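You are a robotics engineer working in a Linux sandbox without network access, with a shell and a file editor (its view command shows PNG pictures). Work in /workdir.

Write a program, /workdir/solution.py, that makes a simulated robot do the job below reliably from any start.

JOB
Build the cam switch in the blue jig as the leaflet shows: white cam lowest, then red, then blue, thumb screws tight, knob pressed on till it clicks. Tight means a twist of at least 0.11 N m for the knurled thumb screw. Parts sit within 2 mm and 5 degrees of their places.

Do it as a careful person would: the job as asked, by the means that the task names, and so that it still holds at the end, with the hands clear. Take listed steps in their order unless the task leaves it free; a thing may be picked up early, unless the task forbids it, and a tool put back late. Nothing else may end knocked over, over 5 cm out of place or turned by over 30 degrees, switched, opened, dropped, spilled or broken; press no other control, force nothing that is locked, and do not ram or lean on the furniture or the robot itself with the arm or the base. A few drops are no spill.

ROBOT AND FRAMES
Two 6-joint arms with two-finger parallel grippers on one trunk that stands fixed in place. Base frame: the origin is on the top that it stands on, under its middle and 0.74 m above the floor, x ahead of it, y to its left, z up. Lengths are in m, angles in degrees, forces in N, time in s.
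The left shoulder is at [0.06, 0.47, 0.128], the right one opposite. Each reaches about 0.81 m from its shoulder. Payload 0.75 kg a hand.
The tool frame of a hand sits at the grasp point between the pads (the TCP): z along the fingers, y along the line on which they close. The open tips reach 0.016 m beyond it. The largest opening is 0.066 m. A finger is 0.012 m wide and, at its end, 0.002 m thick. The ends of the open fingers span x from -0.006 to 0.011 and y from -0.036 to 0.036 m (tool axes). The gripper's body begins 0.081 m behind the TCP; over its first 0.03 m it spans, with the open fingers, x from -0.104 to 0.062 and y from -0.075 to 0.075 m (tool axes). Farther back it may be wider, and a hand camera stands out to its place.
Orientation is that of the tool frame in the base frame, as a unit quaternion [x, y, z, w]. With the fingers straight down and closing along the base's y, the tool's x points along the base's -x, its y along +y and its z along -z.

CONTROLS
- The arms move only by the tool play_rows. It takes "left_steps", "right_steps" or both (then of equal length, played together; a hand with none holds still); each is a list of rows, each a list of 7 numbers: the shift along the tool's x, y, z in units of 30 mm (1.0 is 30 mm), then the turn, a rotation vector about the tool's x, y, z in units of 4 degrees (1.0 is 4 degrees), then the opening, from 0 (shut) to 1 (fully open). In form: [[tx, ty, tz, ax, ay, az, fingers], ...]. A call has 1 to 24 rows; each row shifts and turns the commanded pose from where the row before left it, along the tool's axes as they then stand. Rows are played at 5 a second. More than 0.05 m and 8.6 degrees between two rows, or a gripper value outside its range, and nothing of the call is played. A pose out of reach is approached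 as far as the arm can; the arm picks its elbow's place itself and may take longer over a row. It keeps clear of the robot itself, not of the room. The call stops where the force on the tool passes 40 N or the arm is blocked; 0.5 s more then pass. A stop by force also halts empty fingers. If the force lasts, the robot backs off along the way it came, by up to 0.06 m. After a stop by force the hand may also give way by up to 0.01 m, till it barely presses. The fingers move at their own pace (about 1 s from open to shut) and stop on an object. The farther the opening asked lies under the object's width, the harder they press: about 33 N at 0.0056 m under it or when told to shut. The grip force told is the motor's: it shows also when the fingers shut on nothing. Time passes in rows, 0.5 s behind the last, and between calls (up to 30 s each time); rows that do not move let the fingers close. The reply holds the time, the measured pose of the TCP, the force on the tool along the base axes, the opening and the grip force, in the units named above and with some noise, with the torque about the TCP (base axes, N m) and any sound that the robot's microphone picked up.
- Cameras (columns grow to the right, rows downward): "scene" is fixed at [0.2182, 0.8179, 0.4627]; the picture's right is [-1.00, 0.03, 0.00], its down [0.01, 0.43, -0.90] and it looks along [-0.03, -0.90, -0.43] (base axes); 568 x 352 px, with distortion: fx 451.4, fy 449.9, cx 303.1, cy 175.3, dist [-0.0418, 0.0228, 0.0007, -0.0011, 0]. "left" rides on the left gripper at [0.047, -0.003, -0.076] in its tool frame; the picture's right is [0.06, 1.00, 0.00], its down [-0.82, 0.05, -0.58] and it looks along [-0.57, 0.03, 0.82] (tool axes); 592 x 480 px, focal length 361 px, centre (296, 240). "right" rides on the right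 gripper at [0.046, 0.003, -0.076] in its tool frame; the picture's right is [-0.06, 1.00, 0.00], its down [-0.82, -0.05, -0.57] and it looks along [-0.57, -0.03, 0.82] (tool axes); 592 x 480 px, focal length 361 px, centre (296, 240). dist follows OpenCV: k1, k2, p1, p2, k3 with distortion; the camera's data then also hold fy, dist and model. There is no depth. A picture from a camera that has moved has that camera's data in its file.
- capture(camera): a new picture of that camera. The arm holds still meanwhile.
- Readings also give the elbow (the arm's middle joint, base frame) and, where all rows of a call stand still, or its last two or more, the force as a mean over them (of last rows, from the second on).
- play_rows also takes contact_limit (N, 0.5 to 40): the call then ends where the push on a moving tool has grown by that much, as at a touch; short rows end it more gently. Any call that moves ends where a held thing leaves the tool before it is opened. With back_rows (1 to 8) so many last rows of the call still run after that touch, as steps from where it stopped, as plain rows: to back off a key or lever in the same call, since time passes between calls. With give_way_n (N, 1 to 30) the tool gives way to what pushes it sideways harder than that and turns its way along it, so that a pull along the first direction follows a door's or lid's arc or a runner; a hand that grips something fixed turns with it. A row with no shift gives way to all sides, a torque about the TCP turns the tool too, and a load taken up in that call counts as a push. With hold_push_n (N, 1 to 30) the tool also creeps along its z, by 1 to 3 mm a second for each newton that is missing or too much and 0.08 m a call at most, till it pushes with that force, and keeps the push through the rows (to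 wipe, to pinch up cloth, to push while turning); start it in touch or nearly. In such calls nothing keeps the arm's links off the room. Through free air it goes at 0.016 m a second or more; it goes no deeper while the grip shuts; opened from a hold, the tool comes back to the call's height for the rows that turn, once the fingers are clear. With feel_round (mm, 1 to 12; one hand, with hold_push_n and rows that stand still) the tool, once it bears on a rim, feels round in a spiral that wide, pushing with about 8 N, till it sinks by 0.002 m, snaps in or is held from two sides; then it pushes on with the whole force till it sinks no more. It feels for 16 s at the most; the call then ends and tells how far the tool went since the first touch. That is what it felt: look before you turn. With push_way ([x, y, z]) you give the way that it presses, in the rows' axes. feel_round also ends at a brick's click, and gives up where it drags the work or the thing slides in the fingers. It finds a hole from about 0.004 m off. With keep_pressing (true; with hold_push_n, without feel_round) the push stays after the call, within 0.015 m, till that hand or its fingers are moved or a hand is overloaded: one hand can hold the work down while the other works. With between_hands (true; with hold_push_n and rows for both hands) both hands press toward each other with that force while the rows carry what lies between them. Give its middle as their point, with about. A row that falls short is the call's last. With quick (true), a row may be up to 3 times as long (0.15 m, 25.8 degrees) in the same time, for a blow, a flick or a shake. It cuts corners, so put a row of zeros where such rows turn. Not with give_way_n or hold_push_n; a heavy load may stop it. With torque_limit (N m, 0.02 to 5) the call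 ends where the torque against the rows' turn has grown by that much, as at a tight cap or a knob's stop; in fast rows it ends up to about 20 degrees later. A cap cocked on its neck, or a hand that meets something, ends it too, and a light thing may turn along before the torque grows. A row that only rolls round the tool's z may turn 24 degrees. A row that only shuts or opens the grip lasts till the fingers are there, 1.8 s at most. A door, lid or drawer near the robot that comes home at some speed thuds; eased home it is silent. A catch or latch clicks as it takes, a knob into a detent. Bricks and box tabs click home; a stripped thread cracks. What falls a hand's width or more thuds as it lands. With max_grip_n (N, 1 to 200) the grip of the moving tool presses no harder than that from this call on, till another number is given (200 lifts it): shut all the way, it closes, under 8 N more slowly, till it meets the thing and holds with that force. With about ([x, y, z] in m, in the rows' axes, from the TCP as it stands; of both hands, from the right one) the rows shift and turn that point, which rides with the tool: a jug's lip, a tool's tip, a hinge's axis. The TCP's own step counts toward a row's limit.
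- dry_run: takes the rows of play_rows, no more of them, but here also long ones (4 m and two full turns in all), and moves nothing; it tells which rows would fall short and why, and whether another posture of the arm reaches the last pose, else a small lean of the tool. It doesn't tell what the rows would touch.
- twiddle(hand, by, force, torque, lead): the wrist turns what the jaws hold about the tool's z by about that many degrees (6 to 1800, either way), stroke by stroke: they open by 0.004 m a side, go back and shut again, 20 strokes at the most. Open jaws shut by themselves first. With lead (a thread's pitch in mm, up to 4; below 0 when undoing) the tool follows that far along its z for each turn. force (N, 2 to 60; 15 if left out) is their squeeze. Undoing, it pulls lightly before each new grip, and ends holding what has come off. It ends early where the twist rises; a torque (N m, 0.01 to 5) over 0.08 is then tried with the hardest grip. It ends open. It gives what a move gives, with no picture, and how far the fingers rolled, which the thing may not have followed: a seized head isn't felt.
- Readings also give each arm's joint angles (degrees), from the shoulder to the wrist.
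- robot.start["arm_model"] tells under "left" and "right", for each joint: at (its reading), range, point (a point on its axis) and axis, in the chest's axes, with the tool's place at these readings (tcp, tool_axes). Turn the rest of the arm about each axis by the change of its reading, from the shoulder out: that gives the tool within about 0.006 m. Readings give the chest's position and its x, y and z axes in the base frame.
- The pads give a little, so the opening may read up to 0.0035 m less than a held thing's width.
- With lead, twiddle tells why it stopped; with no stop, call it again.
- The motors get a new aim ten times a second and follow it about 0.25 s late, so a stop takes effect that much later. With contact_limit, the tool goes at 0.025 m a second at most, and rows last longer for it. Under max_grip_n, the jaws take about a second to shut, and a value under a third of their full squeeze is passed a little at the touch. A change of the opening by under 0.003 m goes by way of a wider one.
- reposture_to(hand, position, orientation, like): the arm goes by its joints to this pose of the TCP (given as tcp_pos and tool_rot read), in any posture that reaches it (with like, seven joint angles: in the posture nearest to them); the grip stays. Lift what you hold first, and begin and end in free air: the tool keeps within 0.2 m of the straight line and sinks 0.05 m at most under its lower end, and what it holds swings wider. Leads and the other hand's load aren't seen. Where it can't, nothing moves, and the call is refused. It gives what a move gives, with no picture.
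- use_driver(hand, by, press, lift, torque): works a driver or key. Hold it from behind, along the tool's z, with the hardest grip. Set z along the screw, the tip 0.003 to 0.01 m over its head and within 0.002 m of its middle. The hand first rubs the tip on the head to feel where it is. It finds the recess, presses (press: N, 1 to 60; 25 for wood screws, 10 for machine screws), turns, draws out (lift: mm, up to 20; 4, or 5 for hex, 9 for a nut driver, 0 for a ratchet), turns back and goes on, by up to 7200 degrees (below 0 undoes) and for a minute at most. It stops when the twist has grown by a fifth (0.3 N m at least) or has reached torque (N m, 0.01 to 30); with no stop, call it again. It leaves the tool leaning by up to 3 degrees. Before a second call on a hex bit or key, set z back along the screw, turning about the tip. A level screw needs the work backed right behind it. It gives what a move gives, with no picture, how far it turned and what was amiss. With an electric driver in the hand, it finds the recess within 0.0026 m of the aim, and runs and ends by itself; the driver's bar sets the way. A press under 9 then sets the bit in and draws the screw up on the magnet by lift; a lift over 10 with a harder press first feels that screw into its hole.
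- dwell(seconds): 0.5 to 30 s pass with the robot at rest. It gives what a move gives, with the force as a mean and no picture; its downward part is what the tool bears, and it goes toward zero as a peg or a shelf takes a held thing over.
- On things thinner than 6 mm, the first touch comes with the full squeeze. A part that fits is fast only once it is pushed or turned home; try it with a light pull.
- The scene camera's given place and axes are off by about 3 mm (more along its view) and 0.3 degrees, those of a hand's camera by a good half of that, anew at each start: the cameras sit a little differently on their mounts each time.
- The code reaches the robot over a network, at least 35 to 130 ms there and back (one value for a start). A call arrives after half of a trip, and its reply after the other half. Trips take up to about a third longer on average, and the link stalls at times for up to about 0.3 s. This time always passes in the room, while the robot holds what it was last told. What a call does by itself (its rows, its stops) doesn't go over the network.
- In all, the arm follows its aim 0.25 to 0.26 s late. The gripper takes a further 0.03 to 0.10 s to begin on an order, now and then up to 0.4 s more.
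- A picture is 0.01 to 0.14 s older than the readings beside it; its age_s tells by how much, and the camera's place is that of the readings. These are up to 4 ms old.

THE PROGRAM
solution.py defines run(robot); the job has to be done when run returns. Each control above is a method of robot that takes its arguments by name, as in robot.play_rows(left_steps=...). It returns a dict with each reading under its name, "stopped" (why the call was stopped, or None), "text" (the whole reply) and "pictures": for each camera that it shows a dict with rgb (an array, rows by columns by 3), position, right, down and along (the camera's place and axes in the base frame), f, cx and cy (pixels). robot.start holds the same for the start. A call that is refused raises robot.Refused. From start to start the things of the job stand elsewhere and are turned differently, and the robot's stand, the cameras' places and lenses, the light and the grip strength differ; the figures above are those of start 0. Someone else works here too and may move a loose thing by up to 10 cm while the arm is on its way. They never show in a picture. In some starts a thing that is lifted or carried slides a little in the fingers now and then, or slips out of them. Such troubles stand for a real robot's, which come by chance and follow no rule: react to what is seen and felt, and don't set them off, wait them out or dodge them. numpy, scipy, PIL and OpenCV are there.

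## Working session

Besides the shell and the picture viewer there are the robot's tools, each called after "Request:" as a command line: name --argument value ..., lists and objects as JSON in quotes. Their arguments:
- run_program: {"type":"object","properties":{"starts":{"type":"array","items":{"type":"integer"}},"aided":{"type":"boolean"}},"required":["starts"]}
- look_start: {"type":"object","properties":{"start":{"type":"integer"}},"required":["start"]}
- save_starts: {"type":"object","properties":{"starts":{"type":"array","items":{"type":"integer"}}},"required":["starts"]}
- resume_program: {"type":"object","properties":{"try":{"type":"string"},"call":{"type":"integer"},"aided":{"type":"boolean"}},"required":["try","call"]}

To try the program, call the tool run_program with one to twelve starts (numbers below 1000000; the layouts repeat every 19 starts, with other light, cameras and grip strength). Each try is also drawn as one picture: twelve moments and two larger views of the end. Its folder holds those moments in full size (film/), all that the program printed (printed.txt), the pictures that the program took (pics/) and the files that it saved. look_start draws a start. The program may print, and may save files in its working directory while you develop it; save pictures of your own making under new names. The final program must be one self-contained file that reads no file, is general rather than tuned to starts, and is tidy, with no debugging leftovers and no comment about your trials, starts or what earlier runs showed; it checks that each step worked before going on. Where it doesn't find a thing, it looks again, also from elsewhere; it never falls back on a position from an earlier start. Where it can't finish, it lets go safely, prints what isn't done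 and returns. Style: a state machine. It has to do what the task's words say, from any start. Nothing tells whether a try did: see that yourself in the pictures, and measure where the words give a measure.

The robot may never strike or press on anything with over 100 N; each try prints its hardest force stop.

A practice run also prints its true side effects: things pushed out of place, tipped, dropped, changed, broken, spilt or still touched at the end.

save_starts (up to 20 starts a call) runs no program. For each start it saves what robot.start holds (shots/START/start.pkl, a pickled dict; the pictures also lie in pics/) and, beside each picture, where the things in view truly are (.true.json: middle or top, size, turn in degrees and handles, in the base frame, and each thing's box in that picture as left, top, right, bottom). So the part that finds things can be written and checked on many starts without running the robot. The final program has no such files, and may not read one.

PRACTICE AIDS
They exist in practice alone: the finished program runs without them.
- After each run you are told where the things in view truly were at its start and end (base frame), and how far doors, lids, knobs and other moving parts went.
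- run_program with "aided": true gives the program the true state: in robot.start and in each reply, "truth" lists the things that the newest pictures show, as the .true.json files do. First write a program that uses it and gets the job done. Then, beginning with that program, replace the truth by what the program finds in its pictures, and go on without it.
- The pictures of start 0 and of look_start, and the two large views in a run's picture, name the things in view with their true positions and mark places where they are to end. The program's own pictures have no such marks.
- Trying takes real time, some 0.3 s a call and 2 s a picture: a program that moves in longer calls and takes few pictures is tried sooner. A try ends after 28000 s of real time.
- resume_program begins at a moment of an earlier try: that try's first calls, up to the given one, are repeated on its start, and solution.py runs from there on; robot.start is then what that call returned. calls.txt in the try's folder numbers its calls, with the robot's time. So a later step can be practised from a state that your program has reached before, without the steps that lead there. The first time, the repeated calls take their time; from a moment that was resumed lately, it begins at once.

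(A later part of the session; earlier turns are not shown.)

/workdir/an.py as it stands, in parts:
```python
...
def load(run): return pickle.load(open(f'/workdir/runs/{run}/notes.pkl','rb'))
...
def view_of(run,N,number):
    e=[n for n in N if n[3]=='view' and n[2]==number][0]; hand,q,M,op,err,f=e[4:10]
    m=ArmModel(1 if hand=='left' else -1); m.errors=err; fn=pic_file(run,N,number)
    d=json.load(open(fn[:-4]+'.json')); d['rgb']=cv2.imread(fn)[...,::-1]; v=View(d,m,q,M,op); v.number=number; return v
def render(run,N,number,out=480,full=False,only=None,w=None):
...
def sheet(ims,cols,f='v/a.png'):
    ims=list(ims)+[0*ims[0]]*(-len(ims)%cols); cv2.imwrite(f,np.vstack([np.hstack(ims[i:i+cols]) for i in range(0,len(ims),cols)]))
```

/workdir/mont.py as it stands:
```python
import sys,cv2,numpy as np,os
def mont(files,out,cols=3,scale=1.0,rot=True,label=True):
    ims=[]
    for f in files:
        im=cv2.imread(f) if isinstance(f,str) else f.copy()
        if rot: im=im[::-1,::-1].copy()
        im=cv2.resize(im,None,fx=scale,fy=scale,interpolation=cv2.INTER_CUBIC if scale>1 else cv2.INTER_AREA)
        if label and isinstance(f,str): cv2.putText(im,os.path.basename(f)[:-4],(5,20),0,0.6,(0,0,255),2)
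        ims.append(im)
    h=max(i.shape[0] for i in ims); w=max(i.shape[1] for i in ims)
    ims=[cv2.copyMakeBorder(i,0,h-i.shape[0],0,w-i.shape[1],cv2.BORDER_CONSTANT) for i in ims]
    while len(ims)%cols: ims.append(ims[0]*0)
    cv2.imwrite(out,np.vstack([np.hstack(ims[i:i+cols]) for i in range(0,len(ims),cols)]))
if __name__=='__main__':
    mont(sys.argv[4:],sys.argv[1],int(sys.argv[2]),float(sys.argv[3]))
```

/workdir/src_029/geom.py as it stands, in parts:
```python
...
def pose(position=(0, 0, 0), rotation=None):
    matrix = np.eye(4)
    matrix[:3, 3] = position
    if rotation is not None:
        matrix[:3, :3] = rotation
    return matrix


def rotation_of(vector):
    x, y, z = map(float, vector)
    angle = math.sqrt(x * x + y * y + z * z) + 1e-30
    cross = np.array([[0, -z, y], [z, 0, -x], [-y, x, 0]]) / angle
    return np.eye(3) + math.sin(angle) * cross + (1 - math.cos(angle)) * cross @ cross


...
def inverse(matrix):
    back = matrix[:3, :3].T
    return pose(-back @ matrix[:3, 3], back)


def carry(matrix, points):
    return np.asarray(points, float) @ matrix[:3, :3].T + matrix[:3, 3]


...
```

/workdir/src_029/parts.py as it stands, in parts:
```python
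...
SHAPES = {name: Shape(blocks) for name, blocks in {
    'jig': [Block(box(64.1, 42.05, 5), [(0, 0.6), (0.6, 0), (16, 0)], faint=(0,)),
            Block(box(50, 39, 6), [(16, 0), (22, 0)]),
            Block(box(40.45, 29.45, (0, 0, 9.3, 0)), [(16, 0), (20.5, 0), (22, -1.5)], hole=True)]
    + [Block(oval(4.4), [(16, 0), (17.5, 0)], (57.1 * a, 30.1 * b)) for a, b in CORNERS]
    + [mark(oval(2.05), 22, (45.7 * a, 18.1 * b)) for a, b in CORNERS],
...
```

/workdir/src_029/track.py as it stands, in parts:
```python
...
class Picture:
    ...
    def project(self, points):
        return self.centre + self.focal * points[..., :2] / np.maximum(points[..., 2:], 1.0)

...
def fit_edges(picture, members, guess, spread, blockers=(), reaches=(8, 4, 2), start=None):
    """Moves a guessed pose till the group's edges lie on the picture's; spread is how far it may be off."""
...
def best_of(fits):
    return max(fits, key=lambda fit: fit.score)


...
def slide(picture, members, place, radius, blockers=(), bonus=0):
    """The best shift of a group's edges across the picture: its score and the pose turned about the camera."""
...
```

```bash
cd /workdir && export OMP_NUM_THREADS=1 && cat > _a.py <<'E'
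from an import *
run='030_start70'
N,C=load(run)
P=[n for n in N if n[3]=='plan' and n[1]==17][0]; nominal=inverse(P[8])
mem=[(SHAPES['screw'],I)]
for n in N:
    if n[3]=='fit' and n[4]=='held' and n[1]==17:
        v=view_of(run,N,n[5]); g=inverse(v.mount)@nominal
        res=[]
        for tip in (0,3,-3,6,-6,9):
            st=g@pose(94*Z,rotation_of(nominal[1,:3]*np.radians(tip)))@pose(-94*Z)
            f=fit_edges(v,mem,g,np.array([30,30,5,.3,.3,.01]),(),(5,3,2),slide(v,mem,st,10)[1]); res.append(f)
        f=best_of(res)
        T=lambda p:(v.mount@p)[:3,3]-nominal[:3,3]
        print(n[5],'used',T(n[7]),'free',T(f.place),round(f.score,2),[round(T(r.place)[0],1) for r in res], v.project(carry(n[7],[0*Z,14*Z]))[:,1].round())
E
python _a.py; sed -n 1,20p src/parts.py; sed -n 55,96p src/parts.py
```

```text
996 used [-3.8  1.3  3.9] free [2.  1.8 1.5] 0.79 [np.float64(2.0), np.float64(1.9), np.float64(-2.5), np.float64(2.0), np.float64(-2.9), np.float64(1.9)] [-12.   9.]
999 used [-3.8  1.5  4.1] free [2.4 1.8 1.3] 0.79 [np.float64(2.2), np.float64(2.2), np.float64(2.1), np.float64(2.4), np.float64(-2.7), np.float64(2.2)] [-12.   9.]
1001 used [-3.8  1.5  4.1] free [2.1 1.8 1.5] 0.88 [np.float64(2.3), np.float64(2.3), np.float64(-1.3), np.float64(2.1), np.float64(-2.7), np.float64(2.3)] [-12.   9.]
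1005 used [-3.8  1.5  4.1] free [2.4 1.8 1.1] 0.85 [np.float64(2.4), np.float64(2.3), np.float64(2.4), np.float64(2.4), np.float64(-2.5), np.float64(2.3)] [-12.   9.]
1014 used [-3.6  1.4  4. ] free [2.2 1.7 1.5] 0.82 [np.float64(2.2), np.float64(2.2), np.float64(2.2), np.float64(2.2), np.float64(-2.6), np.float64(2.2)] [-13.   8.]
1019 used [-2.9  0.7  5.3] free [3.7 0.9 0.9] 0.64 [np.float64(-0.9), np.float64(3.7), np.float64(-1.4), np.float64(3.8), np.float64(-2.7), np.float64(3.7)] [-14.   7.]
1020 used [-2.8  0.7  5.2] free [3.8 0.9 0.8] 0.65 [np.float64(3.6), np.float64(3.7), np.float64(-1.1), np.float64(3.8), np.float64(-2.6), np.float64(3.8)] [-15.   7.]
1029 used [-3.   0.6  5.3] free [ 4.5  0.8 -0.1] 0.63 [np.float64(4.5), np.float64(4.5), np.float64(-0.9), np.float64(4.5), np.float64(-2.1), np.float64(4.5)] [-14.   7.]
1038 used [-2.9  0.5  5.3] free [ 5.   0.7 -0.6] 0.67 [np.float64(5.0), np.float64(4.9), np.float64(0.1), np.float64(5.0), np.float64(-0.8), np.float64(5.0)] [-14.   7.]
1043 used [-3.1  0.   5.4] free [1.8 0.1 2.2] 0.63 [np.float64(1.8), np.float64(2.0), np.float64(1.8), np.float64(1.9), np.float64(-6.1), np.float64(1.9)] [-14.   8.]
1044 used [-3.1  0.1  5.5] free [2.  0.  2.1] 0.63 [np.float64(2.0), np.float64(2.1), np.float64(1.7), np.float64(2.2), np.float64(-6.9), np.float64(2.0)] [-14.   8.]
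1050 used [-3.1  0.1  5.5] free [ 2.2 -0.   1.9] 0.63 [np.float64(1.9), np.float64(2.2), np.float64(2.0), np.float64(2.3), np.float64(-7.8), np.float64(2.0)] [-14.   8.]
1056 used [-3.2  0.1  5.6] free [ 6.2  0.5 -0.8] 0.74 [np.float64(6.8), np.float64(6.7), np.float64(6.2), np.float64(6.8), np.float64(2.3), np.float64(6.8)] [-14.   8.]
1057 used [-3.   0.1  5.6] free [ 6.7  0.5 -1.4] 0.74 [np.float64(6.7), np.float64(6.7), np.float64(3.2), np.float64(6.8), np.float64(2.5), np.float64(6.8)] [-14.   7.]
1061 used [-3.2  0.2  5.7] free [ 6.5  0.6 -1.2] 0.72 [np.float64(6.4), np.float64(6.5), np.float64(5.4), np.float64(6.6), np.float64(-0.7), np.float64(6.7)] [-13.   8.]
1064 used [-3.   0.2  5.6] free [ 6.8  0.5 -1.5] 0.71 [np.float64(7.0), np.float64(7.0), np.float64(4.6), np.float64(6.8), np.float64(2.5), np.float64(6.7)] [-14.   7.]
1073 used [-3.2  0.1  5.7] free [ 6.   0.5 -0.7] 0.73 [np.float64(6.4), np.float64(6.4), np.float64(6.0), np.float64(6.7), np.float64(-1.6), np.float64(6.5)] [-14.   8.]
1080 used [-3.2  0.1  5.7] free [ 5.7  0.4 -0.5] 0.72 [np.float64(6.7), np.float64(6.4), np.float64(5.7), np.float64(6.7), np.float64(-2.3), np.float64(6.9)] [-14.   8.]

# ---------------------------------------------------------------- the parts (mm; z from the underside)

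SIDES = (1, -1)
CORNERS = [(a, b) for a in SIDES for b in SIDES]


def slab(top, bottom=0.0):
    """A square layer of the switch with its two screw holes."""
    body = Block(box(29, 29, 3.1), [(bottom, 0.6), (bottom + 0.6, 0), (top - 0.5, 0), (top, 0.5)], faint=(0,))
    return [body] + [Block(oval(3.15), [(bottom, 0), (top - 1, 0), (top, -1)], (21 * s, 21 * s), hole=True, faint=(0,))
                     for s in SIDES]


def pins(top):
    return [Block(oval(3.75), [(top, 0), (top + 2.9, 0), (top + 5, 1.55)], (21 * s, -21 * s)) for s in SIDES]


def well(radius, top):
    return [Block(oval(radius), [(3, 0), (top - 0.6, 0), (top, -0.6)], hole=True),
    'bridge': [Block(box(5.05, 12.05), [(0, 0), (12, 0)])]
    + [mark(box(3.7, 11.6), 12.6)] + [mark(oval(2), 13.6, (0, 8.15 * s)) for s in SIDES],
    'white cam': cam(0),
    'red cam': cam(60),
    'blue cam': cam(120),
    'star wheel': [Block(star_outline(), [(0, 0), (10.1, 0)], core=Block(oval(11.25), [(0, 0), (10.1, 0)])),
                   Block(oval(6.95), [(10.1, 0), (28.4, 0), (29.2, 0.8)]), tang(39.2)],
    'dial ring': [Block(oval(20.5), [(0, 0.6), (0.6, 0), (8.8, 0)], faint=(0,)),
                  Block(oval(7.7), [(0, 0), (8.8, 0)], hole=True)]
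    + [mark(box(2.7, 0.6), 8.8, (16.25 * s, 0)) for s in SIDES]
    + [mark(oval(radius), 8.8, (0, 16 * s)) for s in SIDES for radius in (1.8, 2.7)],
    'knob': [Block(oval(12.4), [(0, 0), (11, 0)]), Block(box(6.2, 20, 3.6), [(11.8, 0), (26.2, 0), (27, 0.8)]),
             mark(box(1, 18.6), 27)],
    'holder': [Block(box(40.2, 31, 3), [(0, 0), (2, 0)], faint=(0,)), Block(box(40.1, 17.9, 4), [(2, 0), (45, 0)])]
    + [mark(oval(3.5), 45, (24 * s, 0)) for s in SIDES] + [mark(oval(3.75), 2.5, (0, 24.5 * s)) for s in SIDES],
    'screw': [Block(oval(2.3), [(0, 0), (86, 0)]), mark(oval(2.35), 14), Block(oval(7.6), [(86, 0), (101.8, 0)])],
    'screw head': [Block(oval(7.5), [(86.4, 0), (101.6, 0)])],
}.items()}


class Fingers:
    """The outline of both fingers in the tool's frame, as the hand's camera sees it."""
    OUTLINE = np.array([(-22.9, 5.85, -42.1), (-1.74, 0, 16.4), (7.97, 0.55, 17.9), (13.54, 15.1, -11.8)])

    def __init__(self, opening):
        self.lines = np.array([(self.OUTLINE + (0, opening / 2, 0)) * (1, s, 1) for s in SIDES])
        pieces = [(a, b, int(np.linalg.norm(b - a))) for line in self.lines for a, b in zip(line, line[1:])]
        self.points = np.vstack([np.linspace(a, b, 2 * n + 1)[1::2] for a, b, n in pieces])
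        self.tangents = np.vstack([np.tile(unit(b - a), (n, 1)) for a, b, n in pieces])
        self.weights = np.ones(len(self.points))

    def facing(self, eye):
        return np.arange(len(self.points))

    def mask(self, picture, place):
        """Marks the pixels that the fingers cover."""
        covered = np.zeros(picture.free.shape, np.uint8)
        for (root, heel, tip, back), side in zip(self.lines, SIDES):
            root, knee = root + (root - heel) * 0.15, back + (back - tip) * 0.68
            corners = [root, heel, tip, knee, knee + (0, 90 * side, 0), root + (0, 130 * side, 0)]
            cv2.fillPoly(covered, [np.round(picture.project(carry(place, corners))).astype(np.int32)], 1)
        picture.free = cv2.dilate(covered, np.ones((7, 7), np.uint8)) == 0
```

```bash
cd /workdir && export OMP_NUM_THREADS=1 && cat > _a.py <<'E'
from an import *
out=[]; low=[]
for run in sorted(os.listdir('runs')):
    if run[:3] not in ('022','023','024','025','026','027','030') or not os.path.exists(f'runs/{run}/notes.pkl'): continue
    N,C=load(run); cur=[]
    for n in N:
        if n[3]=='state': cur=[]
        if n[1] in (16,17) and n[0]=='insert':
            if n[3]=='sink': cur.append(n[6])
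            if n[3]=='inserted' and n[4]<12: out.append((round(float(np.linalg.norm((cur[-1]-cur[0])[:2])),1),run,n[1]))
        if n[3]=='fit' and n[4]=='placed' and n[6][0][0]=='screw' and n[0] in ('check','tighten') and n[8]<0.6 and run[:3]>'022': low.append((run[:3]+run[9:],n[0],n[1],n[5],round(n[8],2),round(n[9]),round(float(n[11][2]),1)))
out.sort(); print(len(out),np.percentile([o[0] for o in out],[50,90]),out[-10:])
for l in low: print(*l)
E
python _a.py
```

```text
80 [1.2 3.1] [(2.7, '027_start28', 17), (3.1, '023_start49', 16), (3.1, '023_start50', 16), (3.1, '027_start33', 16), (3.2, '027_start45', 17), (3.4, '027_start29', 17), (3.4, '027_start37', 16), (3.4, '027_start37', 17), (3.5, '022_start34', 16), (5.6, '030_start70', 17)]
02729 check 17 888 0.36 43 -2.0
02729 check 17 891 0.15 66 11.9
02729 check 17 894 0.41 43 -1.7
03070 check 17 1096 0.17 71 14.0
03070 check 17 1103 0.24 56 5.0
03070 check 17 1106 0.43 41 -2.9
```

```bash
cd /workdir && export OMP_NUM_THREADS=1 && python an.py 030_start73 14-15 | grep -vE "^ \[|align" | cut -c1-250 | head -50; echo ======; python an.py 030_start74 18-18 | grep -vE "^ \[|reach_head|run_down|tighten" | cut -c1-230 | head -50
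```

```text
[14 choose t715 c585] cost 102.7 left star wheel at [259. 301.] tilt 0 w7 o19.0
[14 approach t722 c590]
[14 grasp t727 c593] s1.2@14 s0.8 s0.8@14 sink48.8>48.0F3 grip 5.9 29.4 [ 1.2  1.   0.8  0.3 -0.3  0.1]
[14 lift t734 c598] #600held 0.80/171[ 0.2  0.3 -0.   0.3  0.  -0. ]
[14 bring t735 c600] doubt 0.7 0.8 [ 0.1 -0.2 -2.6 -0.  -0.   0. ] #603held 0.81/189[ 0.1 -0.2 -2.6 -0.1 -0.1  0. ] #603stack 0.73/921
[14 insert t744 c609] sink99.4>96.6F-4 sink95.9>93.7F4 sink92.4>92.3F12 sink88.9>92.2F14 inserted 0.8 0
[14 release t749 c613]
[14 check t754 c618] #619stack 0.68/1804 #619placed 0.75/230[ 0.  -0.7  1.6 -0.4  0.5  0.1]
[15 choose t754 c619] cost 99.3 right plate at [  46. -299.] tilt 0 w58 o66.0
[15 approach t761 c624]
[15 grasp t766 c627] s2.3@10 s1.6 s1.4 s0.2 s0.2@10 sink19.2>18.9F5 grip 57.4 29.1 [-1.9 -1.6  0.3 -0.5 -0.1  0.1]
[15 lift t774 c634] #636held 0.79/443[-0.1  0.   0.4 -0.2 -0.1  0.4]
[15 bring t776 c636] DROP plate way [ 84.9 -93.2 143.8]
[15 mend t785 c643]
[15 check t792 c649] #650stack 0.72/1453 #650placed 0.69/463[-1.2  0.3 -5.9 -0.8  0.8 -0.1] #653stack 0.63/2149 #653placed 0.31/446[ 0.   0.1 -2.8  3.6 -5.8 -0.2] #656stack 0.67/1983 #656placed 0.25/515[-1.9  1.2  2.4  2.5 -3.7  1.1]
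[15 choose t800 c656]
[15 seek t800 c656]
[15 choose t824 c668] cost 104.6 right plate at [  73. -148.] tilt 0 w58 o66.0
[15 approach t824 c670]
[15 grasp t831 c673] s1.0@11 s1.0@11 sink24.9>24.4F4 grip 57.2 28.5 [-0.3  1.8  0.5  0.3  0.1 -0.2]
[15 lift t838 c677] #679held 0.64/441[ 0.1  0.1 -0.1  0.2  0.   0. ]
[15 bring t839 c679] doubt 0.6 0.6 [-0.   0.1  0.   0.   0.   0. ] #682held 0.59/441[-0.   0.1  0.   0.2  0.   0.1] #682stack 0.63/694
[15 insert t848 c687] sink126.7>124.8F-3 sink122.0>121.7F4 sink117.4>117.8F4 sink108.1>108.5F3 sink98.9>107.0F18 inserted 5.7 0
[15 insert t858 c695] sink126.7>124.4F-3 sink122.1>121.3F4 sink117.5>117.6F4 sink108.2>108.4F4 sink98.9>107.2F18 inserted 5.7 0
[15 insert t868 c703] sink126.5>124.5F-2 sink121.9>121.1F2 sink117.3>116.3F4 sink108.0>107.6F6 sink98.7>107.3F18 inserted 6.1 0
[15 insert t883 c718] sink126.5>125.2F-1 sink121.9>121.2F4 sink117.3>116.5F4 sink108.0>108.3F6 sink98.7>107.3F20 inserted 6.1 0
[15 insert t900 c735] sink126.7>124.4F-2 sink122.1>120.0F4 sink117.5>116.0F5 sink108.2>107.9F6 sink98.9>107.4F20 inserted 5.9 0
[15 insert t914 c749] sink126.7>125.2F1 sink122.0>119.7F5 sink117.4>115.6F3 sink108.1>107.6F8 sink98.9>107.2F20 inserted 5.8 0
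[15 insert t929 c762] sink126.7>124.3F-0 sink122.1>119.4F3 sink117.4>115.4F4 sink108.2>108.0F9 sink98.9>107.4F19 inserted 6.0 0
[15 mend t938 c768]
[15 set_down t940 c770] sink32.6>31.6F3 sink25.6>25.2F5 sink20.6>23.9F14 sink16.6>23.8F16
[15 choose t957 c782] cost 105.2 right plate at [235. -15.] tilt 0 w58 o66.0
[15 approach t957 c784]
[15 grasp t959 c787] s2.1@16 s0.8 s0.8@16 sink25.2>24.2F2 grip 57.4 28.8 [ 0.2 -0.3  1.   0.3 -0.8 -0.1]
[15 lift t966 c792] doubt 0.6 0.6 [-0.4  0.  -0.1  0.   0.  -0. ] #794held 0.58/441[-0.4  0.  -0.1  0.4  0.1 -0.1]
[15 bring t968 c794] #797held 0.61/441[-0.   0.1  0.1  0.2  0.1  0. ] #797stack 0.62/740
[15 insert t973 c799] sink126.7>124.8F-2 sink122.0>119.8F3 sink117.4>115.2F4 sink108.1>107.8F6 sink98.9>107.4F18 inserted 6.0 0
[15 insert t986 c811] sink126.8>127.2F4 sink122.2>119.7F-1 sink117.6>116.1F5 sink108.3>108.1F5 sink99.0>107.5F19 inserted 5.9 0
[15 insert t1000 c824] sink126.9>127.0F4 sink122.3>118.7F-0 sink117.6>115.8F4 sink108.4>107.6F8 sink99.1>107.0F18 inserted 5.4 0
[15 insert t1013 c836] sink126.8>127.3F3 sink122.2>120.5F4 sink117.5>116.0F4 sink108.3>107.6F3 sink99.0>107.2F19 inserted 5.7 0
[15 insert t1035 c861] sink126.9>127.5F3 sink122.3>119.2F-0 sink117.7>115.5F3 sink108.4>108.2F7 sink99.1>107.6F20 inserted 6.0 0
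[15 insert t1080 c913] sink126.9>129.2F3 sink122.3>121.3F4 sink117.7>116.7F4 sink108.4>108.0F7 sink99.1>107.6F19 inserted 5.9 0
[15 mend t1124 c965]
[15 set_down t1126 c967] sink32.1>30.8F3 sink25.1>24.3F3 sink20.1>23.4F12 sink16.1>23.2F16
[15 choose t1142 c979] cost 110.5 left plate at [235. -15.] tilt 0 w58 o66.0
[15 approach t1149 c984]
[15 choose t1155 c987] cost 106.6 right plate at [237. -10.] tilt 0 w58 o66.0
[15 approach t1163 c992]
[15 choose t1168 c995] cost 111.5 left plate at [238. -13.] tilt 0 w58 o66.0
======

[18 choose t1101 c901]
[18 choose t1270 c1038]
[18 choose t1357 c1125]
[18 choose t1409 c1189] cost 101.5 left dial ring at [171. 280.] tilt 0 w41 o53.0
[18 approach t1409 c1191]
[18 grasp t1414 c1194] s1.4@12 s0.9 s0.9@12 sink22.5>24.5F3 sink20.5>22.1F5 grip 38.7 32.9 [-1.6 -0.5  0.4 -0.4 -0.2  0.4]
[18 lift t1421 c1200] #1202held 0.83/181[ 0.1  0.1  0.3 -0.   0.1  0.5]
[18 bring t1422 c1202] DROP dial ring way [148.4  55.3 134.8]
[18 mend t1431 c1209]
[18 check t1438 c1215] #1216stack 0.74/1880 #1216placed 0.24/215[-0.1 -0.1  7.3  1.9 -1.1 -2.3] #1222stack 0.71/2496 #1222placed 0.22/193[-0.8  1.2  3.1 -2.2  0.1  1.2] #1225stack 0.76/2439 #1225placed 0.25/209[-0.8 -0.8  5.2  1.1
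[18 choose t1454 c1225]
[18 seek t1454 c1225]
[18 choose t1458 c1228] cost 104.4 left dial ring at [202. 131.] tilt 0 w41 o53.0
[18 approach t1466 c1233]
[18 grasp t1470 c1236] s0.2@12 s0.2@12 sink21.2>21.7F3 grip 39.0 32.7 [-0.1  0.3 -0.5 -0.2  0.1  0.3]
[18 lift t1476 c1240] #1242held 0.68/184[-0.1 -0.   0.4 -0.1  0.2  0.1]
[18 bring t1477 c1242] doubt 0.6 0.6 [-0. -0.  0.  0. -0.  0.] #1245held 0.60/185[-0.   0.  -0.1  0.1  0.1  0.2] #1245stack 0.69/1031
[18 align t1483 c1246] #1247held 0.62/185[-0.   0.  -0.1  0.   0.   0.3] #1247stack 0.68/978 s1.6@5 s1.6@5 s0.5 s0.8 s0.5 s0.3 #1252held 0.62/185[-0.   0.  -0.1 -0.   0.1  0.3] #1252stack 0.68/988 s0.4@6 s0.4@6
[18 insert t1487 c1252] sink127.7>128.9F4 sink123.0>122.1F4 sink118.3>116.2F0 sink108.9>115.8F17 inserted 4.4 0
[18 align t1495 c1258] #1259held 0.62/185[-0.   0.  -0.1 -0.  -0.   0.3] #1259stack 0.68/980 s1.5@5 s1.5@5 s0.2 s0.4 s0.9 s0.3 #1264held 0.63/185[-0.   0.  -0.1 -0.  -0.   0.4] #1264stack 0.67/976 s0.1@4 s0.1@4
[18 insert t1499 c1264] sink127.4>128.6F4 sink122.7>120.8F1 sink118.0>118.6F4 sink108.6>115.7F17 inserted 4.6 0
[18 align t1507 c1270] #1271held 0.63/185[-0.   0.  -0.2  0.  -0.1  0.4] #1271stack 0.68/984 s0.9@7 s0.9@7 s0.8 s0.4 #1274held 0.61/180[-0.   0.  -0.2  0.1 -0.1  0.3] #1274stack 0.68/965 s0.5@6 s0.5@6
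[18 insert t1509 c1274] sink127.4>129.1F3 sink122.7>121.8F4 sink118.0>117.6F5 sink108.6>115.9F17 inserted 4.7 0
[18 align t1517 c1280] #1281held 0.63/186[ 0.   0.  -0.1 -0.  -0.1  0.5] #1281stack 0.68/982 s1.9@7 s1.9@7 s0.5 s0.6 s0.4 #1285held 0.62/185[-0.   0.  -0.1 -0.  -0.   0.4] #1285stack 0.70/1013 s0.4@6 s0.4@6
[18 insert t1520 c1285] sink127.6>129.2F2 sink122.9>122.9F4 sink118.2>118.1F4 sink108.8>115.7F16 inserted 4.3 0
[18 align t1528 c1291] #1292held 0.62/180[-0.   0.  -0.   0.1  0.   0.4] #1292stack 0.70/956 s1.6@8 s1.6@8 s1.5 s1.2 s1.1 s1.0 s1.4 s1.0 s1.2 s1.1 #1301held 0.63/185[-0.   0.   0.   0.   0.1  0.3] #1301stack 0.69/915 s0.9@6 s0.9@6
[18 insert t1539 c1308] sink127.9>128.7F2 sink123.2>122.9F4 sink118.5>117.8F4 sink109.1>115.1F15 inserted 3.5 0
[18 align t1547 c1314] #1315held 0.63/187[ 0.1  0.   0.2  0.  -0.1  0.3] #1315stack 0.68/1009 s0.8@7 s0.8@7 s0.8 s1.5 s0.9 s1.5 s0.2 #1321held 0.64/187[ 0.1  0.   0.2 -0.  -0.1  0.3] #1321stack 0.68/985 s0.4@5 s0.4@5
[18 insert t1552 c1321] sink127.6>128.8F2 sink122.9>121.9F5 sink118.2>116.4F5 sink108.8>115.3F10 inserted 4.1 0
[18 align t1560 c1327] #1328held 0.64/185[0.  0.  0.2 0.1 0.  0.3] #1328stack 0.70/925 s1.8@11 s1.8@11 s0.8 s0.6 s0.6 s0.5 s0.4 #1334held 0.63/185[0.  0.  0.2 0.  0.  0.3] #1334stack 0.69/1024 s0.4@11 s0.4@11
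[18 insert t1564 c1334] sink127.8>129.4F0 sink123.1>123.3F2 sink118.4>119.3F5 sink109.0>115.2F16 inserted 3.7 0
[18 mend t1571 c1339]
[18 set_down t1573 c1341] sink33.5>33.2F4 sink26.5>26.0F4 sink21.5>21.1F4 sink17.5>19.1F8
[18 choose t1590 c1353] cost 107.8 right dial ring at [235. -15.] tilt 0 w41 o53.0
[18 approach t1596 c1358]
[18 grasp t1602 c1361] s4.0@13 s3.0 s1.1 s1.1@10 sink19.8>19.0F2 grip 38.9 33.0 [-0.7 -1.5  0.8 -0.1 -0.8 -0.5]
[18 lift t1609 c1367] #1369held 0.70/182[-0.2 -0.1  0.5 -0.2 -0.5  0.2]
[18 bring t1611 c1369] #1372held 0.68/181[ 0.  -0.  -0.  -0.1 -0.1  0. ] #1372stack 0.70/862
[18 align t1616 c1373] #1374held 0.68/182[ 0.   0.  -0.  -0.  -0.1  0. ] #1374stack 0.69/850 s2.3@6 s2.3@6 s1.0 s1.1 s1.3 s0.8 s0.6 s0.5 #1381held 0.69/181[ 0.   0.  -0.  -0.1 -0.1 -0.1] #1381stack 0.70/870 s0.7@6 s0.7@6 s0.6 s0.5
[18 insert t1625 c1386] sink127.4>129.6F3 sink122.7>124.4F4 sink118.0>119.2F6 sink108.6>115.6F9 inserted 4.6 0
[18 align t1633 c1392] #1393held 0.68/181[ 0.   0.   0.1 -0.  -0.3 -0. ] #1393stack 0.69/856 s2.5@7 s2.5@7 s2.3 s0.4 #1396held 0.68/181[ 0.  -0.   0.1 -0.  -0.2 -0. ] #1396stack 0.69/892 s0.3@5 s0.3@5
[18 insert t1635 c1396] sink127.2>127.4F-1 sink122.5>126.3F12 sink117.8>119.9F9 sink108.4>115.0F15 inserted 4.1 0
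[18 align t1643 c1402] doubt 0.7 0.7 [-0.2 -0.1  0.6  0.  -0.   0. ] #1403held 0.68/180[-0.2 -0.1  0.5  0.1 -0.3  0. ] #1403stack 0.69/867 s2.7@6 s2.7@6 s2.1 s2.4 s0.9 s0.1 #1408held 0.68/180[-0.   0.   0.1  0.1 -0.1 -0.1] #1408st
[18 insert t1647 c1408] sink127.2>129.1F3 sink122.5>123.2F5 sink117.8>119.0F4 sink108.4>115.3F16 inserted 4.4 0
[18 align t1655 c1414] #1415held 0.68/180[-0.   0.   0.2  0.1 -0.2 -0.1] #1415stack 0.67/882 s1.9@7 s1.9@7 s0.8 s2.9 s0.2 #1419held 0.67/180[-0.   0.   0.2  0.1 -0.2 -0. ] #1419stack 0.68/880 s0.2@8 s0.2@8
[18 insert t1658 c1419] sink127.4>128.4F1 sink122.7>123.4F5 sink118.0>118.8F4 sink108.6>115.3F16 inserted 4.2 0
[18 align t1666 c1425] #1426held 0.69/180[-0.1 -0.   0.4  0.1 -0.3  0.2] #1426stack 0.68/871 s2.4@6 s2.4@6 s0.9 s1.4 s2.6 s0.3 #1431held 0.68/180[-0.1 -0.   0.3  0.1 -0.3  0.1] #1431stack 0.70/930 s0.2@7 s0.2@7
[18 insert t1669 c1431] sink127.4>128.7F0 sink122.7>123.7F4 sink118.0>119.9F4 sink108.6>115.2F10 inserted 4.1 0
[18 align t1677 c1437] #1438held 0.68/180[-0.1 -0.   0.4  0.1 -0.4  0. ] #1438stack 0.68/852 s2.7@5 s2.7@5 s1.7 s1.6 s1.0 s3.3 s1.6 s0.1 s1.0 s1.3 #1447held 0.68/180[-0.1 -0.   0.4  0.1 -0.4  0.1] #1447stack 0.70/875 s1.1@5 s1.1@5
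```

```bash
cd /workdir && export OMP_NUM_THREADS=1 && cat > _a.py <<'E'
from an import *
ims=[]
for run,ks in (('030_start73',(636,679,794,682)),('030_start74',(1202,1242,1369,1381))):
    N,C=load(run)
    ims+=[render(run,N,k,out=380,only=('held',)) for k in ks]
sheet(ims,4)
E
python _a.py; sed -n 20,54p src/parts.py; sed -n 1,60p src/find.py
```

```text
    return [Block(oval(radius), [(3, 0), (top - 0.6, 0), (top, -0.6)], hole=True),
            Block(oval(7.85), [(0, 0), (3, 0)], hole=True, faint=(0,))]


def tang(top):
    return Block(box(6, 3.5), [(top - 10.2, 0), (top - 2, 0), (top, 1.2)])


def mark(outline, height, at=(0, 0)):
    return Block(outline, [(height, 0)], at)


def cam(turn):
    return [Block(oval(12.1, 9.9, turn), [(0, 0), (14, 0)]), tang(25)]


def star_outline():
    angles = np.arange(16) * np.pi / 8
    return np.c_[np.cos(angles), np.sin(angles)] * np.tile([13.75, 11.25], 8)[:, None]


SHAPES = {name: Shape(blocks) for name, blocks in {
    'jig': [Block(box(64.1, 42.05, 5), [(0, 0.6), (0.6, 0), (16, 0)], faint=(0,)),
            Block(box(50, 39, 6), [(16, 0), (22, 0)]),
            Block(box(40.45, 29.45, (0, 0, 9.3, 0)), [(16, 0), (20.5, 0), (22, -1.5)], hole=True)]
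    + [Block(oval(4.4), [(16, 0), (17.5, 0)], (57.1 * a, 30.1 * b)) for a, b in CORNERS]
    + [mark(oval(2.05), 22, (45.7 * a, 18.1 * b)) for a, b in CORNERS],
    'foot': [Block(box(40, 29, (1.5, 1.5, 9.1, 1.5)), [(0, 1), (1.2, 0), (6.7, 0)], faint=(0,)),
             Block(box(29, 29, 3.1), [(6.7, 0), (17.5, 0), (18, 0.5)]), mark(oval(10.1), 18), tang(28.3)]
    + slab(18, 6.7)[1:] + pins(18) + [mark(oval(2.75), 8, (34.6 * s, 0)) for s in SIDES],
    'deck': slab(18) + pins(18) + well(12.95, 18)
    + [Block(box(5.3, 12.3), [(3.2, 0), (17.2, 0), (18, -0.8)], (21 * s, 0), hole=True) for s in SIDES],
    'housing': slab(14) + pins(14) + well(15, 14) + [mark(box(0.65, 11), 14, (17.7 * s, 0)) for s in SIDES],
    'plate': slab(9) + [Block(oval(7.5), [(0, 0), (9, 0)], hole=True)]
    + [Block(oval(2.6), [(9, 0), (12.3, 0), (13.8, 1.3)], (14 * s, 0)) for s in SIDES],

# ---------------------------------------------------------------- finding things on the table

Kind = namedtuple('Kind', 'count colour radius height period')
KINDS = {
    'jig': Kind(1, 'blue', 45, 16, 360),
    'holder': Kind(1, 'dark', 32, 25, 180),
    'deck': Kind(3, 'grey', 32, 14, 180),
    'plate': Kind(1, 'grey', 32, 8, 180),
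    'foot': Kind(1, 'dark', 34, 14, 360),
    'housing': Kind(1, 'dark', 32, 12, 180),
    'dial ring': Kind(1, 'yellow', 21, 7, 180),
    'knob': Kind(1, 'red', 17, 16, 180),
    'star wheel': Kind(1, 'brass', 14, 8, 180),
    'red cam': Kind(1, 'red', 13, 11, 180),
    'blue cam': Kind(1, 'blue', 13, 11, 180),
    'white cam': Kind(1, 'pale', 13, 11, 180),
    'bridge': Kind(6, 'coppered', 11, 9, 180),
    'screw': Kind(2, 'pale', 9, 9, 180),
}
LARGE = [name for name, kind in KINDS.items() if kind.radius > 30]
SMALL = [name for name in KINDS if name not in LARGE + ['screw']]
LOOSE = np.array([9, 9, 9, 0.06, 0.06, 0.1])
LYING = np.array([6, 6, 2, 0.012, 0.012, 0.15])


class View(Picture):
    """A hand camera's picture, with the arm's state when it was taken."""

    def __init__(self, data, model, joints, mount, opening):
        super().__init__(data)
        self.model, self.joints, self.mount = model, joints, mount
        Fingers(opening).mask(self, inverse(mount))
        self.colours = self.sort_colours()

    def camera(self):
        return self.model.tool(self.joints) @ self.mount

    def place(self, in_world):
        return inverse(self.camera()) @ in_world

    def faces(self, in_world):
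        """Whether a place is near enough and within the picture."""
        point = self.place(in_world)[:3, 3]
        return 20 < point[2] < 420 and bool(self.shows(self.project(point)))

    def sort_colours(self):
        """Masks of the parts' colours, measured against the table's green."""
        level = np.log(cv2.GaussianBlur(self.tone, (0, 0), 0.8) + 5)
        tint = np.dstack([level[..., 0] - level[..., 1], level[..., 2] - level[..., 1], level[..., 1]])
        green = self.free & (np.hypot(tint[..., 0] + 0.18, tint[..., 1] + 0.12) < 0.11)
        table = np.median(tint[green], 0) if green.sum() > 3000 else (-0.17, -0.12, 4.9)
        red, blue, light = np.moveaxis(tint - table, 2, 0)
        solid = np.hypot(red, blue) > 0.1
        neutral = solid & (np.hypot(red - 0.17, blue - 0.13) < 0.14)
        colours = {'table': ~solid, 'red': (red > 0.6) & (blue > -0.15), 'blue': (blue > 0.27) & (red < 0.1),
                   'yellow': (blue < -0.5) & (red < 0.5), 'brass': (blue < -0.15) & (red < 0.45),
                   'grey': neutral & (light > -0.4), 'pale': neutral & (light > -0.9), 'dark': neutral & (light < 0.1),
                   'copper': (red > 0.3) & (blue < 0.05), 'glare': (light > 0.25) | ((light > 0.1) & (blue < 0))}
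        colours['coppered'] = solid & ~colours['blue'] & (red < 0.95) & (colours['copper'] | (np.abs(light) > 0.3))
```

View /workdir/v/a.png

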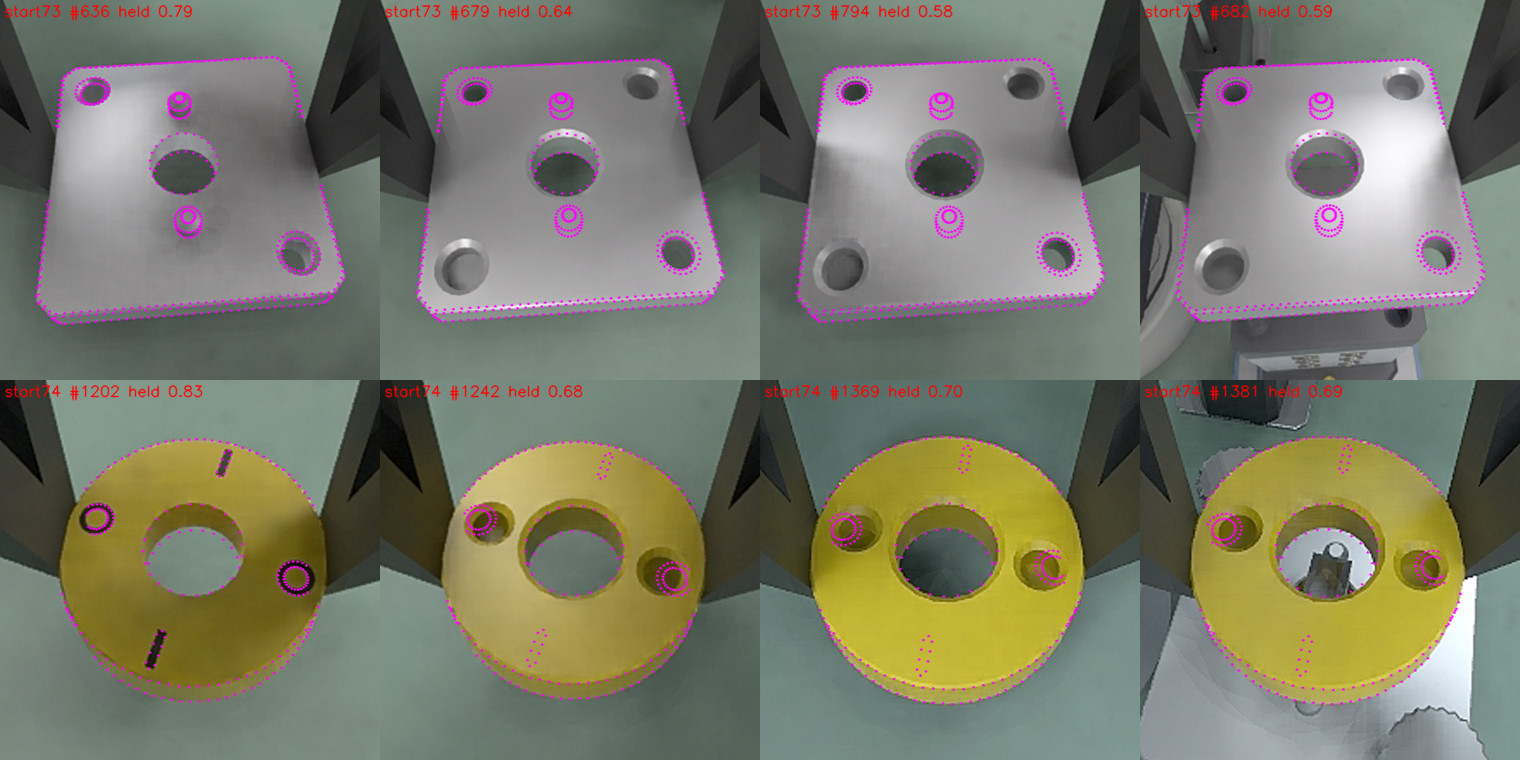

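```bash
cd /workdir && export OMP_NUM_THREADS=1 && python an.py 027_start29 17-17 | grep -E "choose.*cost|approach|grasp|lift|bring|align|insert|check" | cut -c1-420 | head -9; ls runs/027_start29; cat rescx.py; cat src/astray.py
```

```text
[17 choose t994 c727] cost 116.5 right screw at [ 251. -123.] tilt 8 w15.6 o27.6
[17 approach t994 c729] #732screw 0.80/55[-0.4 -2.5  0.1  0.  -0.   0. ]
[17 grasp t1003 c732] s1.3@16 s0.6 s0.6@16 sink111.4>111.2F0 grip 14.5 33.1 [-0.7  1.3  0.2  0.1  0.1 -0.4]
[17 lift t1016 c737] #739held 0.73/128[ 1.4  0.3 -0.   0.1 -0.3  0.1]
[17 bring t1019 c739] DROP screw table [104.  103.2   6.9]
[17 choose t1211 c795] cost 98.5 left screw at [101. 100.] tilt 98 w15.08678490530482 o22.086784905304818
[17 approach t1211 c796] #800placed 0.44/178[ 1.7 -2.4 -1.6  0.3  0.7  0. ]
[17 choose t1239 c800] cost 150.0 left screw at [100.  98.] tilt 99 w15.084121856748142 o22.08412185674814
[17 approach t1239 c801] #804placed 0.47/178[-2.3  0.4  0.4 -0.2  0.3 -0. ]
calls.txt
film.png
notes.pkl
printed.txt
solution.py
def practice_drop(self,mode):
    arm,B,R,name=self.plan.arm,self.bench,self.rng,self.step.name
    for k in range(80):
        if mode=='part':
            t=R.choice([t for t in B.things if t.name not in('holder','screw')]); p=t.pose[:3,3]+np.r_[R.uniform(-22,22,2),R.uniform(35,50)]
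        else:
            p=np.array([R.uniform(90,270),R.uniform(-240,240),R.uniform(22,45)*(name!='screw')+12])
            if not B.ground.is_bare(p) or clearance(p[None]*(1,1,0),B.obstacles()+BODY)<35: continue
        a=R.uniform(0,6.3); tip=rotation_of(np.array([np.cos(a),np.sin(a),0])*(R.uniform(0.8,1.2) if mode=='table' and name!='screw' else R.uniform(0.1,0.2)))
        tool=pose(p,tip@rotation_of(Z*R.uniform(0,6.3)))@inverse(self.held)
        pts=carry(tool,OPEN_HAND)
        if strain(arm,tool)<15 and clearance(pts,B.obstacles()+[TABLE])>14 and B.ground.intrusion(pts)<1 and self.travel(arm,tool): break
    else: return False
    note('DROP',name,mode,(arm.tool()@self.held)[:3,3]); arm.set_grip(66); arm.move(raised(arm.tool(),30),15,2); return True
class Rescuer(Builder):
    forced=None; todo=None; dropped=False; out=[]
    @property
    def step(self): return self.forced or STEPS[0]
    def next(self,how):
        if self.forced: note('RESULT',self.forced.name,how); self.out.append(f'{self.forced.name}:{how}/{self.attempts}')
        if not self.todo: print(*self.out); return self.finish
        name=self.todo.pop(0); self.forced=[s for s in STEPS if s.name==name][0]; self.dropped=False; self.attempts=self.searches=0; self.failed=[]
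        return self.choose
    def choose(self):
        if self.todo is None:
            R=self.rng=np.random.default_rng(int(abs(self.bench.jig[1,3])*1000))
            self.todo=['bridge',str(R.choice(['white cam','red cam','blue cam','star wheel','knob','deck','plate','housing'])),'screw']
            return self.next('')
        n=self.forced.name
        if self.dropped and n!='screw' and not self.bench.lacks(n) and not any(t.astray for t in self.bench.named(n)): return self.next('up')
        if self.attempts>6: return self.next('many')
        return Builder.choose(self)
    def bring(self):
        if self.dropped:
            how='held' if self.plan.thing.astray else 'other'; self.put_on_table(); return self.next(how)
        if not practice_drop(self,'part' if self.step.name in LARGE else 'table'): self.put_on_table(); return self.next('nodrop')
        self.dropped=True; self.attempts=0
        return self.mend
    def give_up(self):
        if self.held is not None and not self.put_on_table(): self.withdraw(FULL_OPENING)
        return self.next('FAIL') if self.todo is not None else self.finish
def _run(robot): Rescuer(robot).run()

# ---------------------------------------------------------------- finding a part that has fallen

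CORES = {'foot': 13, 'deck': 10, 'housing': 8, 'plate': 6, 'bridge': 7.5, 'white cam': 13, 'red cam': 13, 'blue cam': 13,
         'star wheel': 21, 'dial ring': 5.5, 'knob': 17, 'screw': 94}
TWO_TONE = ('bridge', 'star wheel')
ASKEW = np.array([10, 10, 10, 0.2, 0.2, 0.2])
BETWEEN_VIEWS = np.diag([0.7, 0.7, 0.7, 0.007, 0.007, 0.007]) ** 2


def undersides_of(name):
    """The directions, in a part's own frame, that point down in the ways that it can rest on the table."""
    shape, downs = SHAPES[name], []
    middle, planes = shape.filling.mean(0), ConvexHull(shape.corners).equations
    heights = -(planes[:, :3] @ middle + planes[:, 3])
    for k in np.argsort(heights):
        down = planes[k, :3]
        stable = (planes[:, :3] @ (middle + heights[k] * down) + planes[:, 3]).max() < 0.3
        if stable and all(max(down @ other, down * (-1, -1, 1) @ other) < 0.8 for other in downs):
            downs.append(down)
    return downs


def lying(name, rotation):
    """The pose of a part that lies so on the table, with its core over the origin."""
    return SHAPES[name].grounded(pose(rotation=rotation) @ pose(-CORES[name] * Z))


@lru_cache(maxsize=None)
def rests_of(name):
    """Poses in which a part may have come to lie: on any of its sides, or leaning on something."""
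    step = 4 if name == 'screw' else 10 if name in LARGE else 15
    downs = undersides_of(name)[:1 if name == 'screw' else None]
    turns = [rotation_of(Z * heading) @ rotation_of(turn_between(down, -Z)) for down in downs
             for heading in np.radians(np.arange(0, 360 if abs(down[2]) < 0.9 else KINDS[name].period, step))]
    for tip, ways in [] if name == 'screw' else [(13, 6), (27, 10)] if name in LARGE else [(25, 6)]:
        turns += [rotation_of(np.radians(tip) * np.array([np.cos(way), np.sin(way), 0])) @ rotation_of(Z * heading)
                  for way in np.arange(ways) * 2 * np.pi / ways for heading in np.radians(np.arange(0, KINDS[name].period, step))]
    return [lying(name, turn) for turn in turns]


def coats_of(name):
    """The convex pieces of a part, each as its corners and its colour."""
    pieces = [block.rings.reshape(-1, 3) for block in SHAPES[name].blocks]
    if name == 'bridge':
        return [(pieces[0], 'dark'), (pieces[0] * (0.8, 0.95, 0.15) + 11.5 * Z, 'shiny')]
    return [(piece, 'pale' if name == 'star wheel' and k else KINDS[name].colour) for k, piece in enumerate(pieces)]


def colour_match(view, name, place, radius=0):
    """For each shift across the picture, how well a part's colours fill its outline and end there, from 0 to 1."""
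    coats = sorted(((carry(place, piece), colour) for piece, colour in coats_of(name)), key=lambda coat: -np.linalg.norm(coat[0].mean(0)))
    outlines = [np.clip(np.round(view.project(piece)), -MARGIN, view.size + MARGIN).astype(np.int32) for piece, _ in coats]
    low, high = np.vstack(outlines).min(0) - 6, np.vstack(outlines).max(0) + 7
    colours, painted = sorted({colour for _, colour in coats}), np.zeros((high - low)[::-1], np.uint8)
    for outline, (_, colour) in zip(outlines, coats):
        cv2.fillConvexPoly(painted, cv2.convexHull(outline - low), 1 + colours.index(colour))
    grown, match = cv2.dilate(np.float32(painted > 0), np.ones((11, 11))), 0
    for k, colour in enumerate(colours):
        seen = cv2.warpAffine(np.uint8(view.colours[colour] & view.free), np.c_[np.eye(2), radius - low], (high - low + 2 * radius).tolist())
        inside, near = (cv2.matchTemplate(np.float32(seen), np.float32(mask), cv2.TM_CCORR) for mask in (painted == k + 1, grown))
        slight = 0.02 * (painted > 0).sum() + 1
        match += (2 * inside + 0.45 * slight) / ((painted == k + 1).sum() + near + slight) / len(colours)
    return match


def nearby(scene, place, reach):
    return [(name, there) for name, there in scene if math.dist(there[:2, 3], place[:2, 3]) < reach]


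def fit_astray(view, name, place, spread, scene, start=None):
    members, guess = [(SHAPES[name], np.eye(4))], view.place(place)
    blockers = [(SHAPES[other], view.place(there)) for other, there in nearby(scene, place, 110)]
    start = slide(view, members, guess, 12, blockers, colour_match(view, name, guess, 12))[1] if start is None else start
    fit = fit_edges(view, members, guess, spread, blockers, (6, 4), start)
    return fit_edges(view, members, guess, spread, blockers, (4, 3, 2), fit.place)


def lying_still(place):
    """How surely a pose is known when the part rests on the table: it can only slide and turn there."""
    axes = np.kron(np.eye(2), place[:3, :3])
    return axes.T @ np.diag(1 / np.square([10, 10, 1, 0.03, 0.03, 0.2])) @ axes


def overlap(name, place, scene):
    """The share of a part that would be inside other things."""
    body = carry(place, SHAPES[name].filling[::7])
    return sum(SHAPES[other].contains(carry(inverse(there), body)).mean() for other, there in nearby(scene, place, 130))


def shows_through(view, name, place, scene):
    """Whether a view shows edges of other things that a part at this place would hide."""
    others = [(SHAPES[other], inverse(place) @ there) for other, there in nearby(scene, place, 70)]
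    if not others:
        return False
    guess, spread = view.place(place), np.array([2, 2, 2, 0.01, 0.01, 0.02])
    whole = fit_edges(view, others, guess, spread, (), (5, 3, 2), slide(view, others, guess, 8)[1])
    rest = fit_edges(view, others, whole.place, spread / 100, [(SHAPES[name], guess)], (2,))
    hidden = whole.count - rest.count
    return whole.score * whole.count - rest.score * rest.count > 0.55 * hidden + 15


def worth(view, name, fit, scene):
    """How surely a fit is a fallen part: it has the edges and the colours, and is in nothing else."""
    place = view.camera() @ fit.place
    heights = carry(place, SHAPES[name].filling[::7])[:, 2]
    colours = colour_match(view, name, fit.place).item() ** 2
    if fit.score * colours < (0.17 if heights.min() < 5 else 0.25) or (heights < -2).mean() > 0.2 or overlap(name, place, scene) > 0.25:
        return 0.0
    return max(0.0, fit.score - 0.25) * colours * fit.count ** 0.7


def guesses_at(view, name, spot, radius, scene):
    """The likeliest poses, each with its worth, of a part that lies within a radius of a spot."""
    members, camera, found = [(SHAPES[name], np.eye(4))], view.camera(), []
    reach = min(int(radius * view.focal / view.place(spot)[2, 3]) + 2, MARGIN)
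    rests = [view.place(spot @ place) for place in rests_of(name)] if view.faces(spot) else []
    tries = [(*slide(view, members, rest, reach, (), 2 * colour_match(view, name, rest, reach)), rest) for rest in rests]
    for _, start, rest in sorted(tries, key=lambda tried: -tried[0])[:10]:
        place = pose((camera @ start)[:3, 3], (camera @ rest)[:3, :3])
        if spot[2, 3] or name in LARGE:
            fit = fit_astray(view, name, place, ASKEW, scene, start)
        else:
            fit = fit_astray(view, name, SHAPES[name].grounded(place), lying_still(place), scene, start)
        found.append((worth(view, name, fit, scene), camera @ fit.place))
    return sorted((entry for entry in found if entry[0]), key=lambda entry: -entry[0])


def fallen_in(view, name, scene, supports, ground):
    """The spots, on the table or on one of the supports, where a view seems to show a part; the likeliest first."""
    kind, found = KINDS[name], []
    taken = np.any([view.silhouette(SHAPES[other], view.place(there), 2) for other, there in scene], 0)
    seeds = [pose((*seed, 0)) for seed in seeds_of(view, kind, taken) if not ground.is_covered(seed)]
    for spot, radius in [(seed, 0.8 * kind.radius) for seed in seeds[:5]] + supports:
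        found += [(value, pose((*carry(place, CORES[name] * Z)[:2], spot[2, 3])))
                  for value, place in guesses_at(view, name, spot, radius, scene)[:1]]
    return [spot for _, spot in sorted(found, key=lambda entry: -entry[0]) if spot[2, 3] or not ground.is_covered(spot[:2, 3])]


def agreed(views, name, spot, scene):
    """The pose of a part near a spot that two views both bear out, or None."""
    found = [(0.0, None)]
    for first, second in (views, views[::-1]):
        for _, place in guesses_at(first, name, spot, 18, scene)[:6]:
            spread, values = lying_still(place) if carry(place, SHAPES[name].corners)[:, 2].min() < 2 else ASKEW, []
            for view in (first, second, first, second):
                fit = fit_astray(view, name, place, spread, scene)
                place, spread = view.camera() @ fit.place, np.linalg.inv(4 * np.linalg.inv(fit.information) + BETWEEN_VIEWS)
                values.append(worth(view, name, fit, scene))
            colours = max(colour_match(view, name, view.place(place)).item() for view in views)
            if colours > (0.57 if name in TWO_TONE else 0.74) and not all(shows_through(view, name, place, scene) for view in views):
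                found.append((values[-1] * values[-2], place))
    value, place = max(found, key=lambda entry: entry[0])
    note('agreed', name, value ** 0.5, place)  #dev
    return place
```

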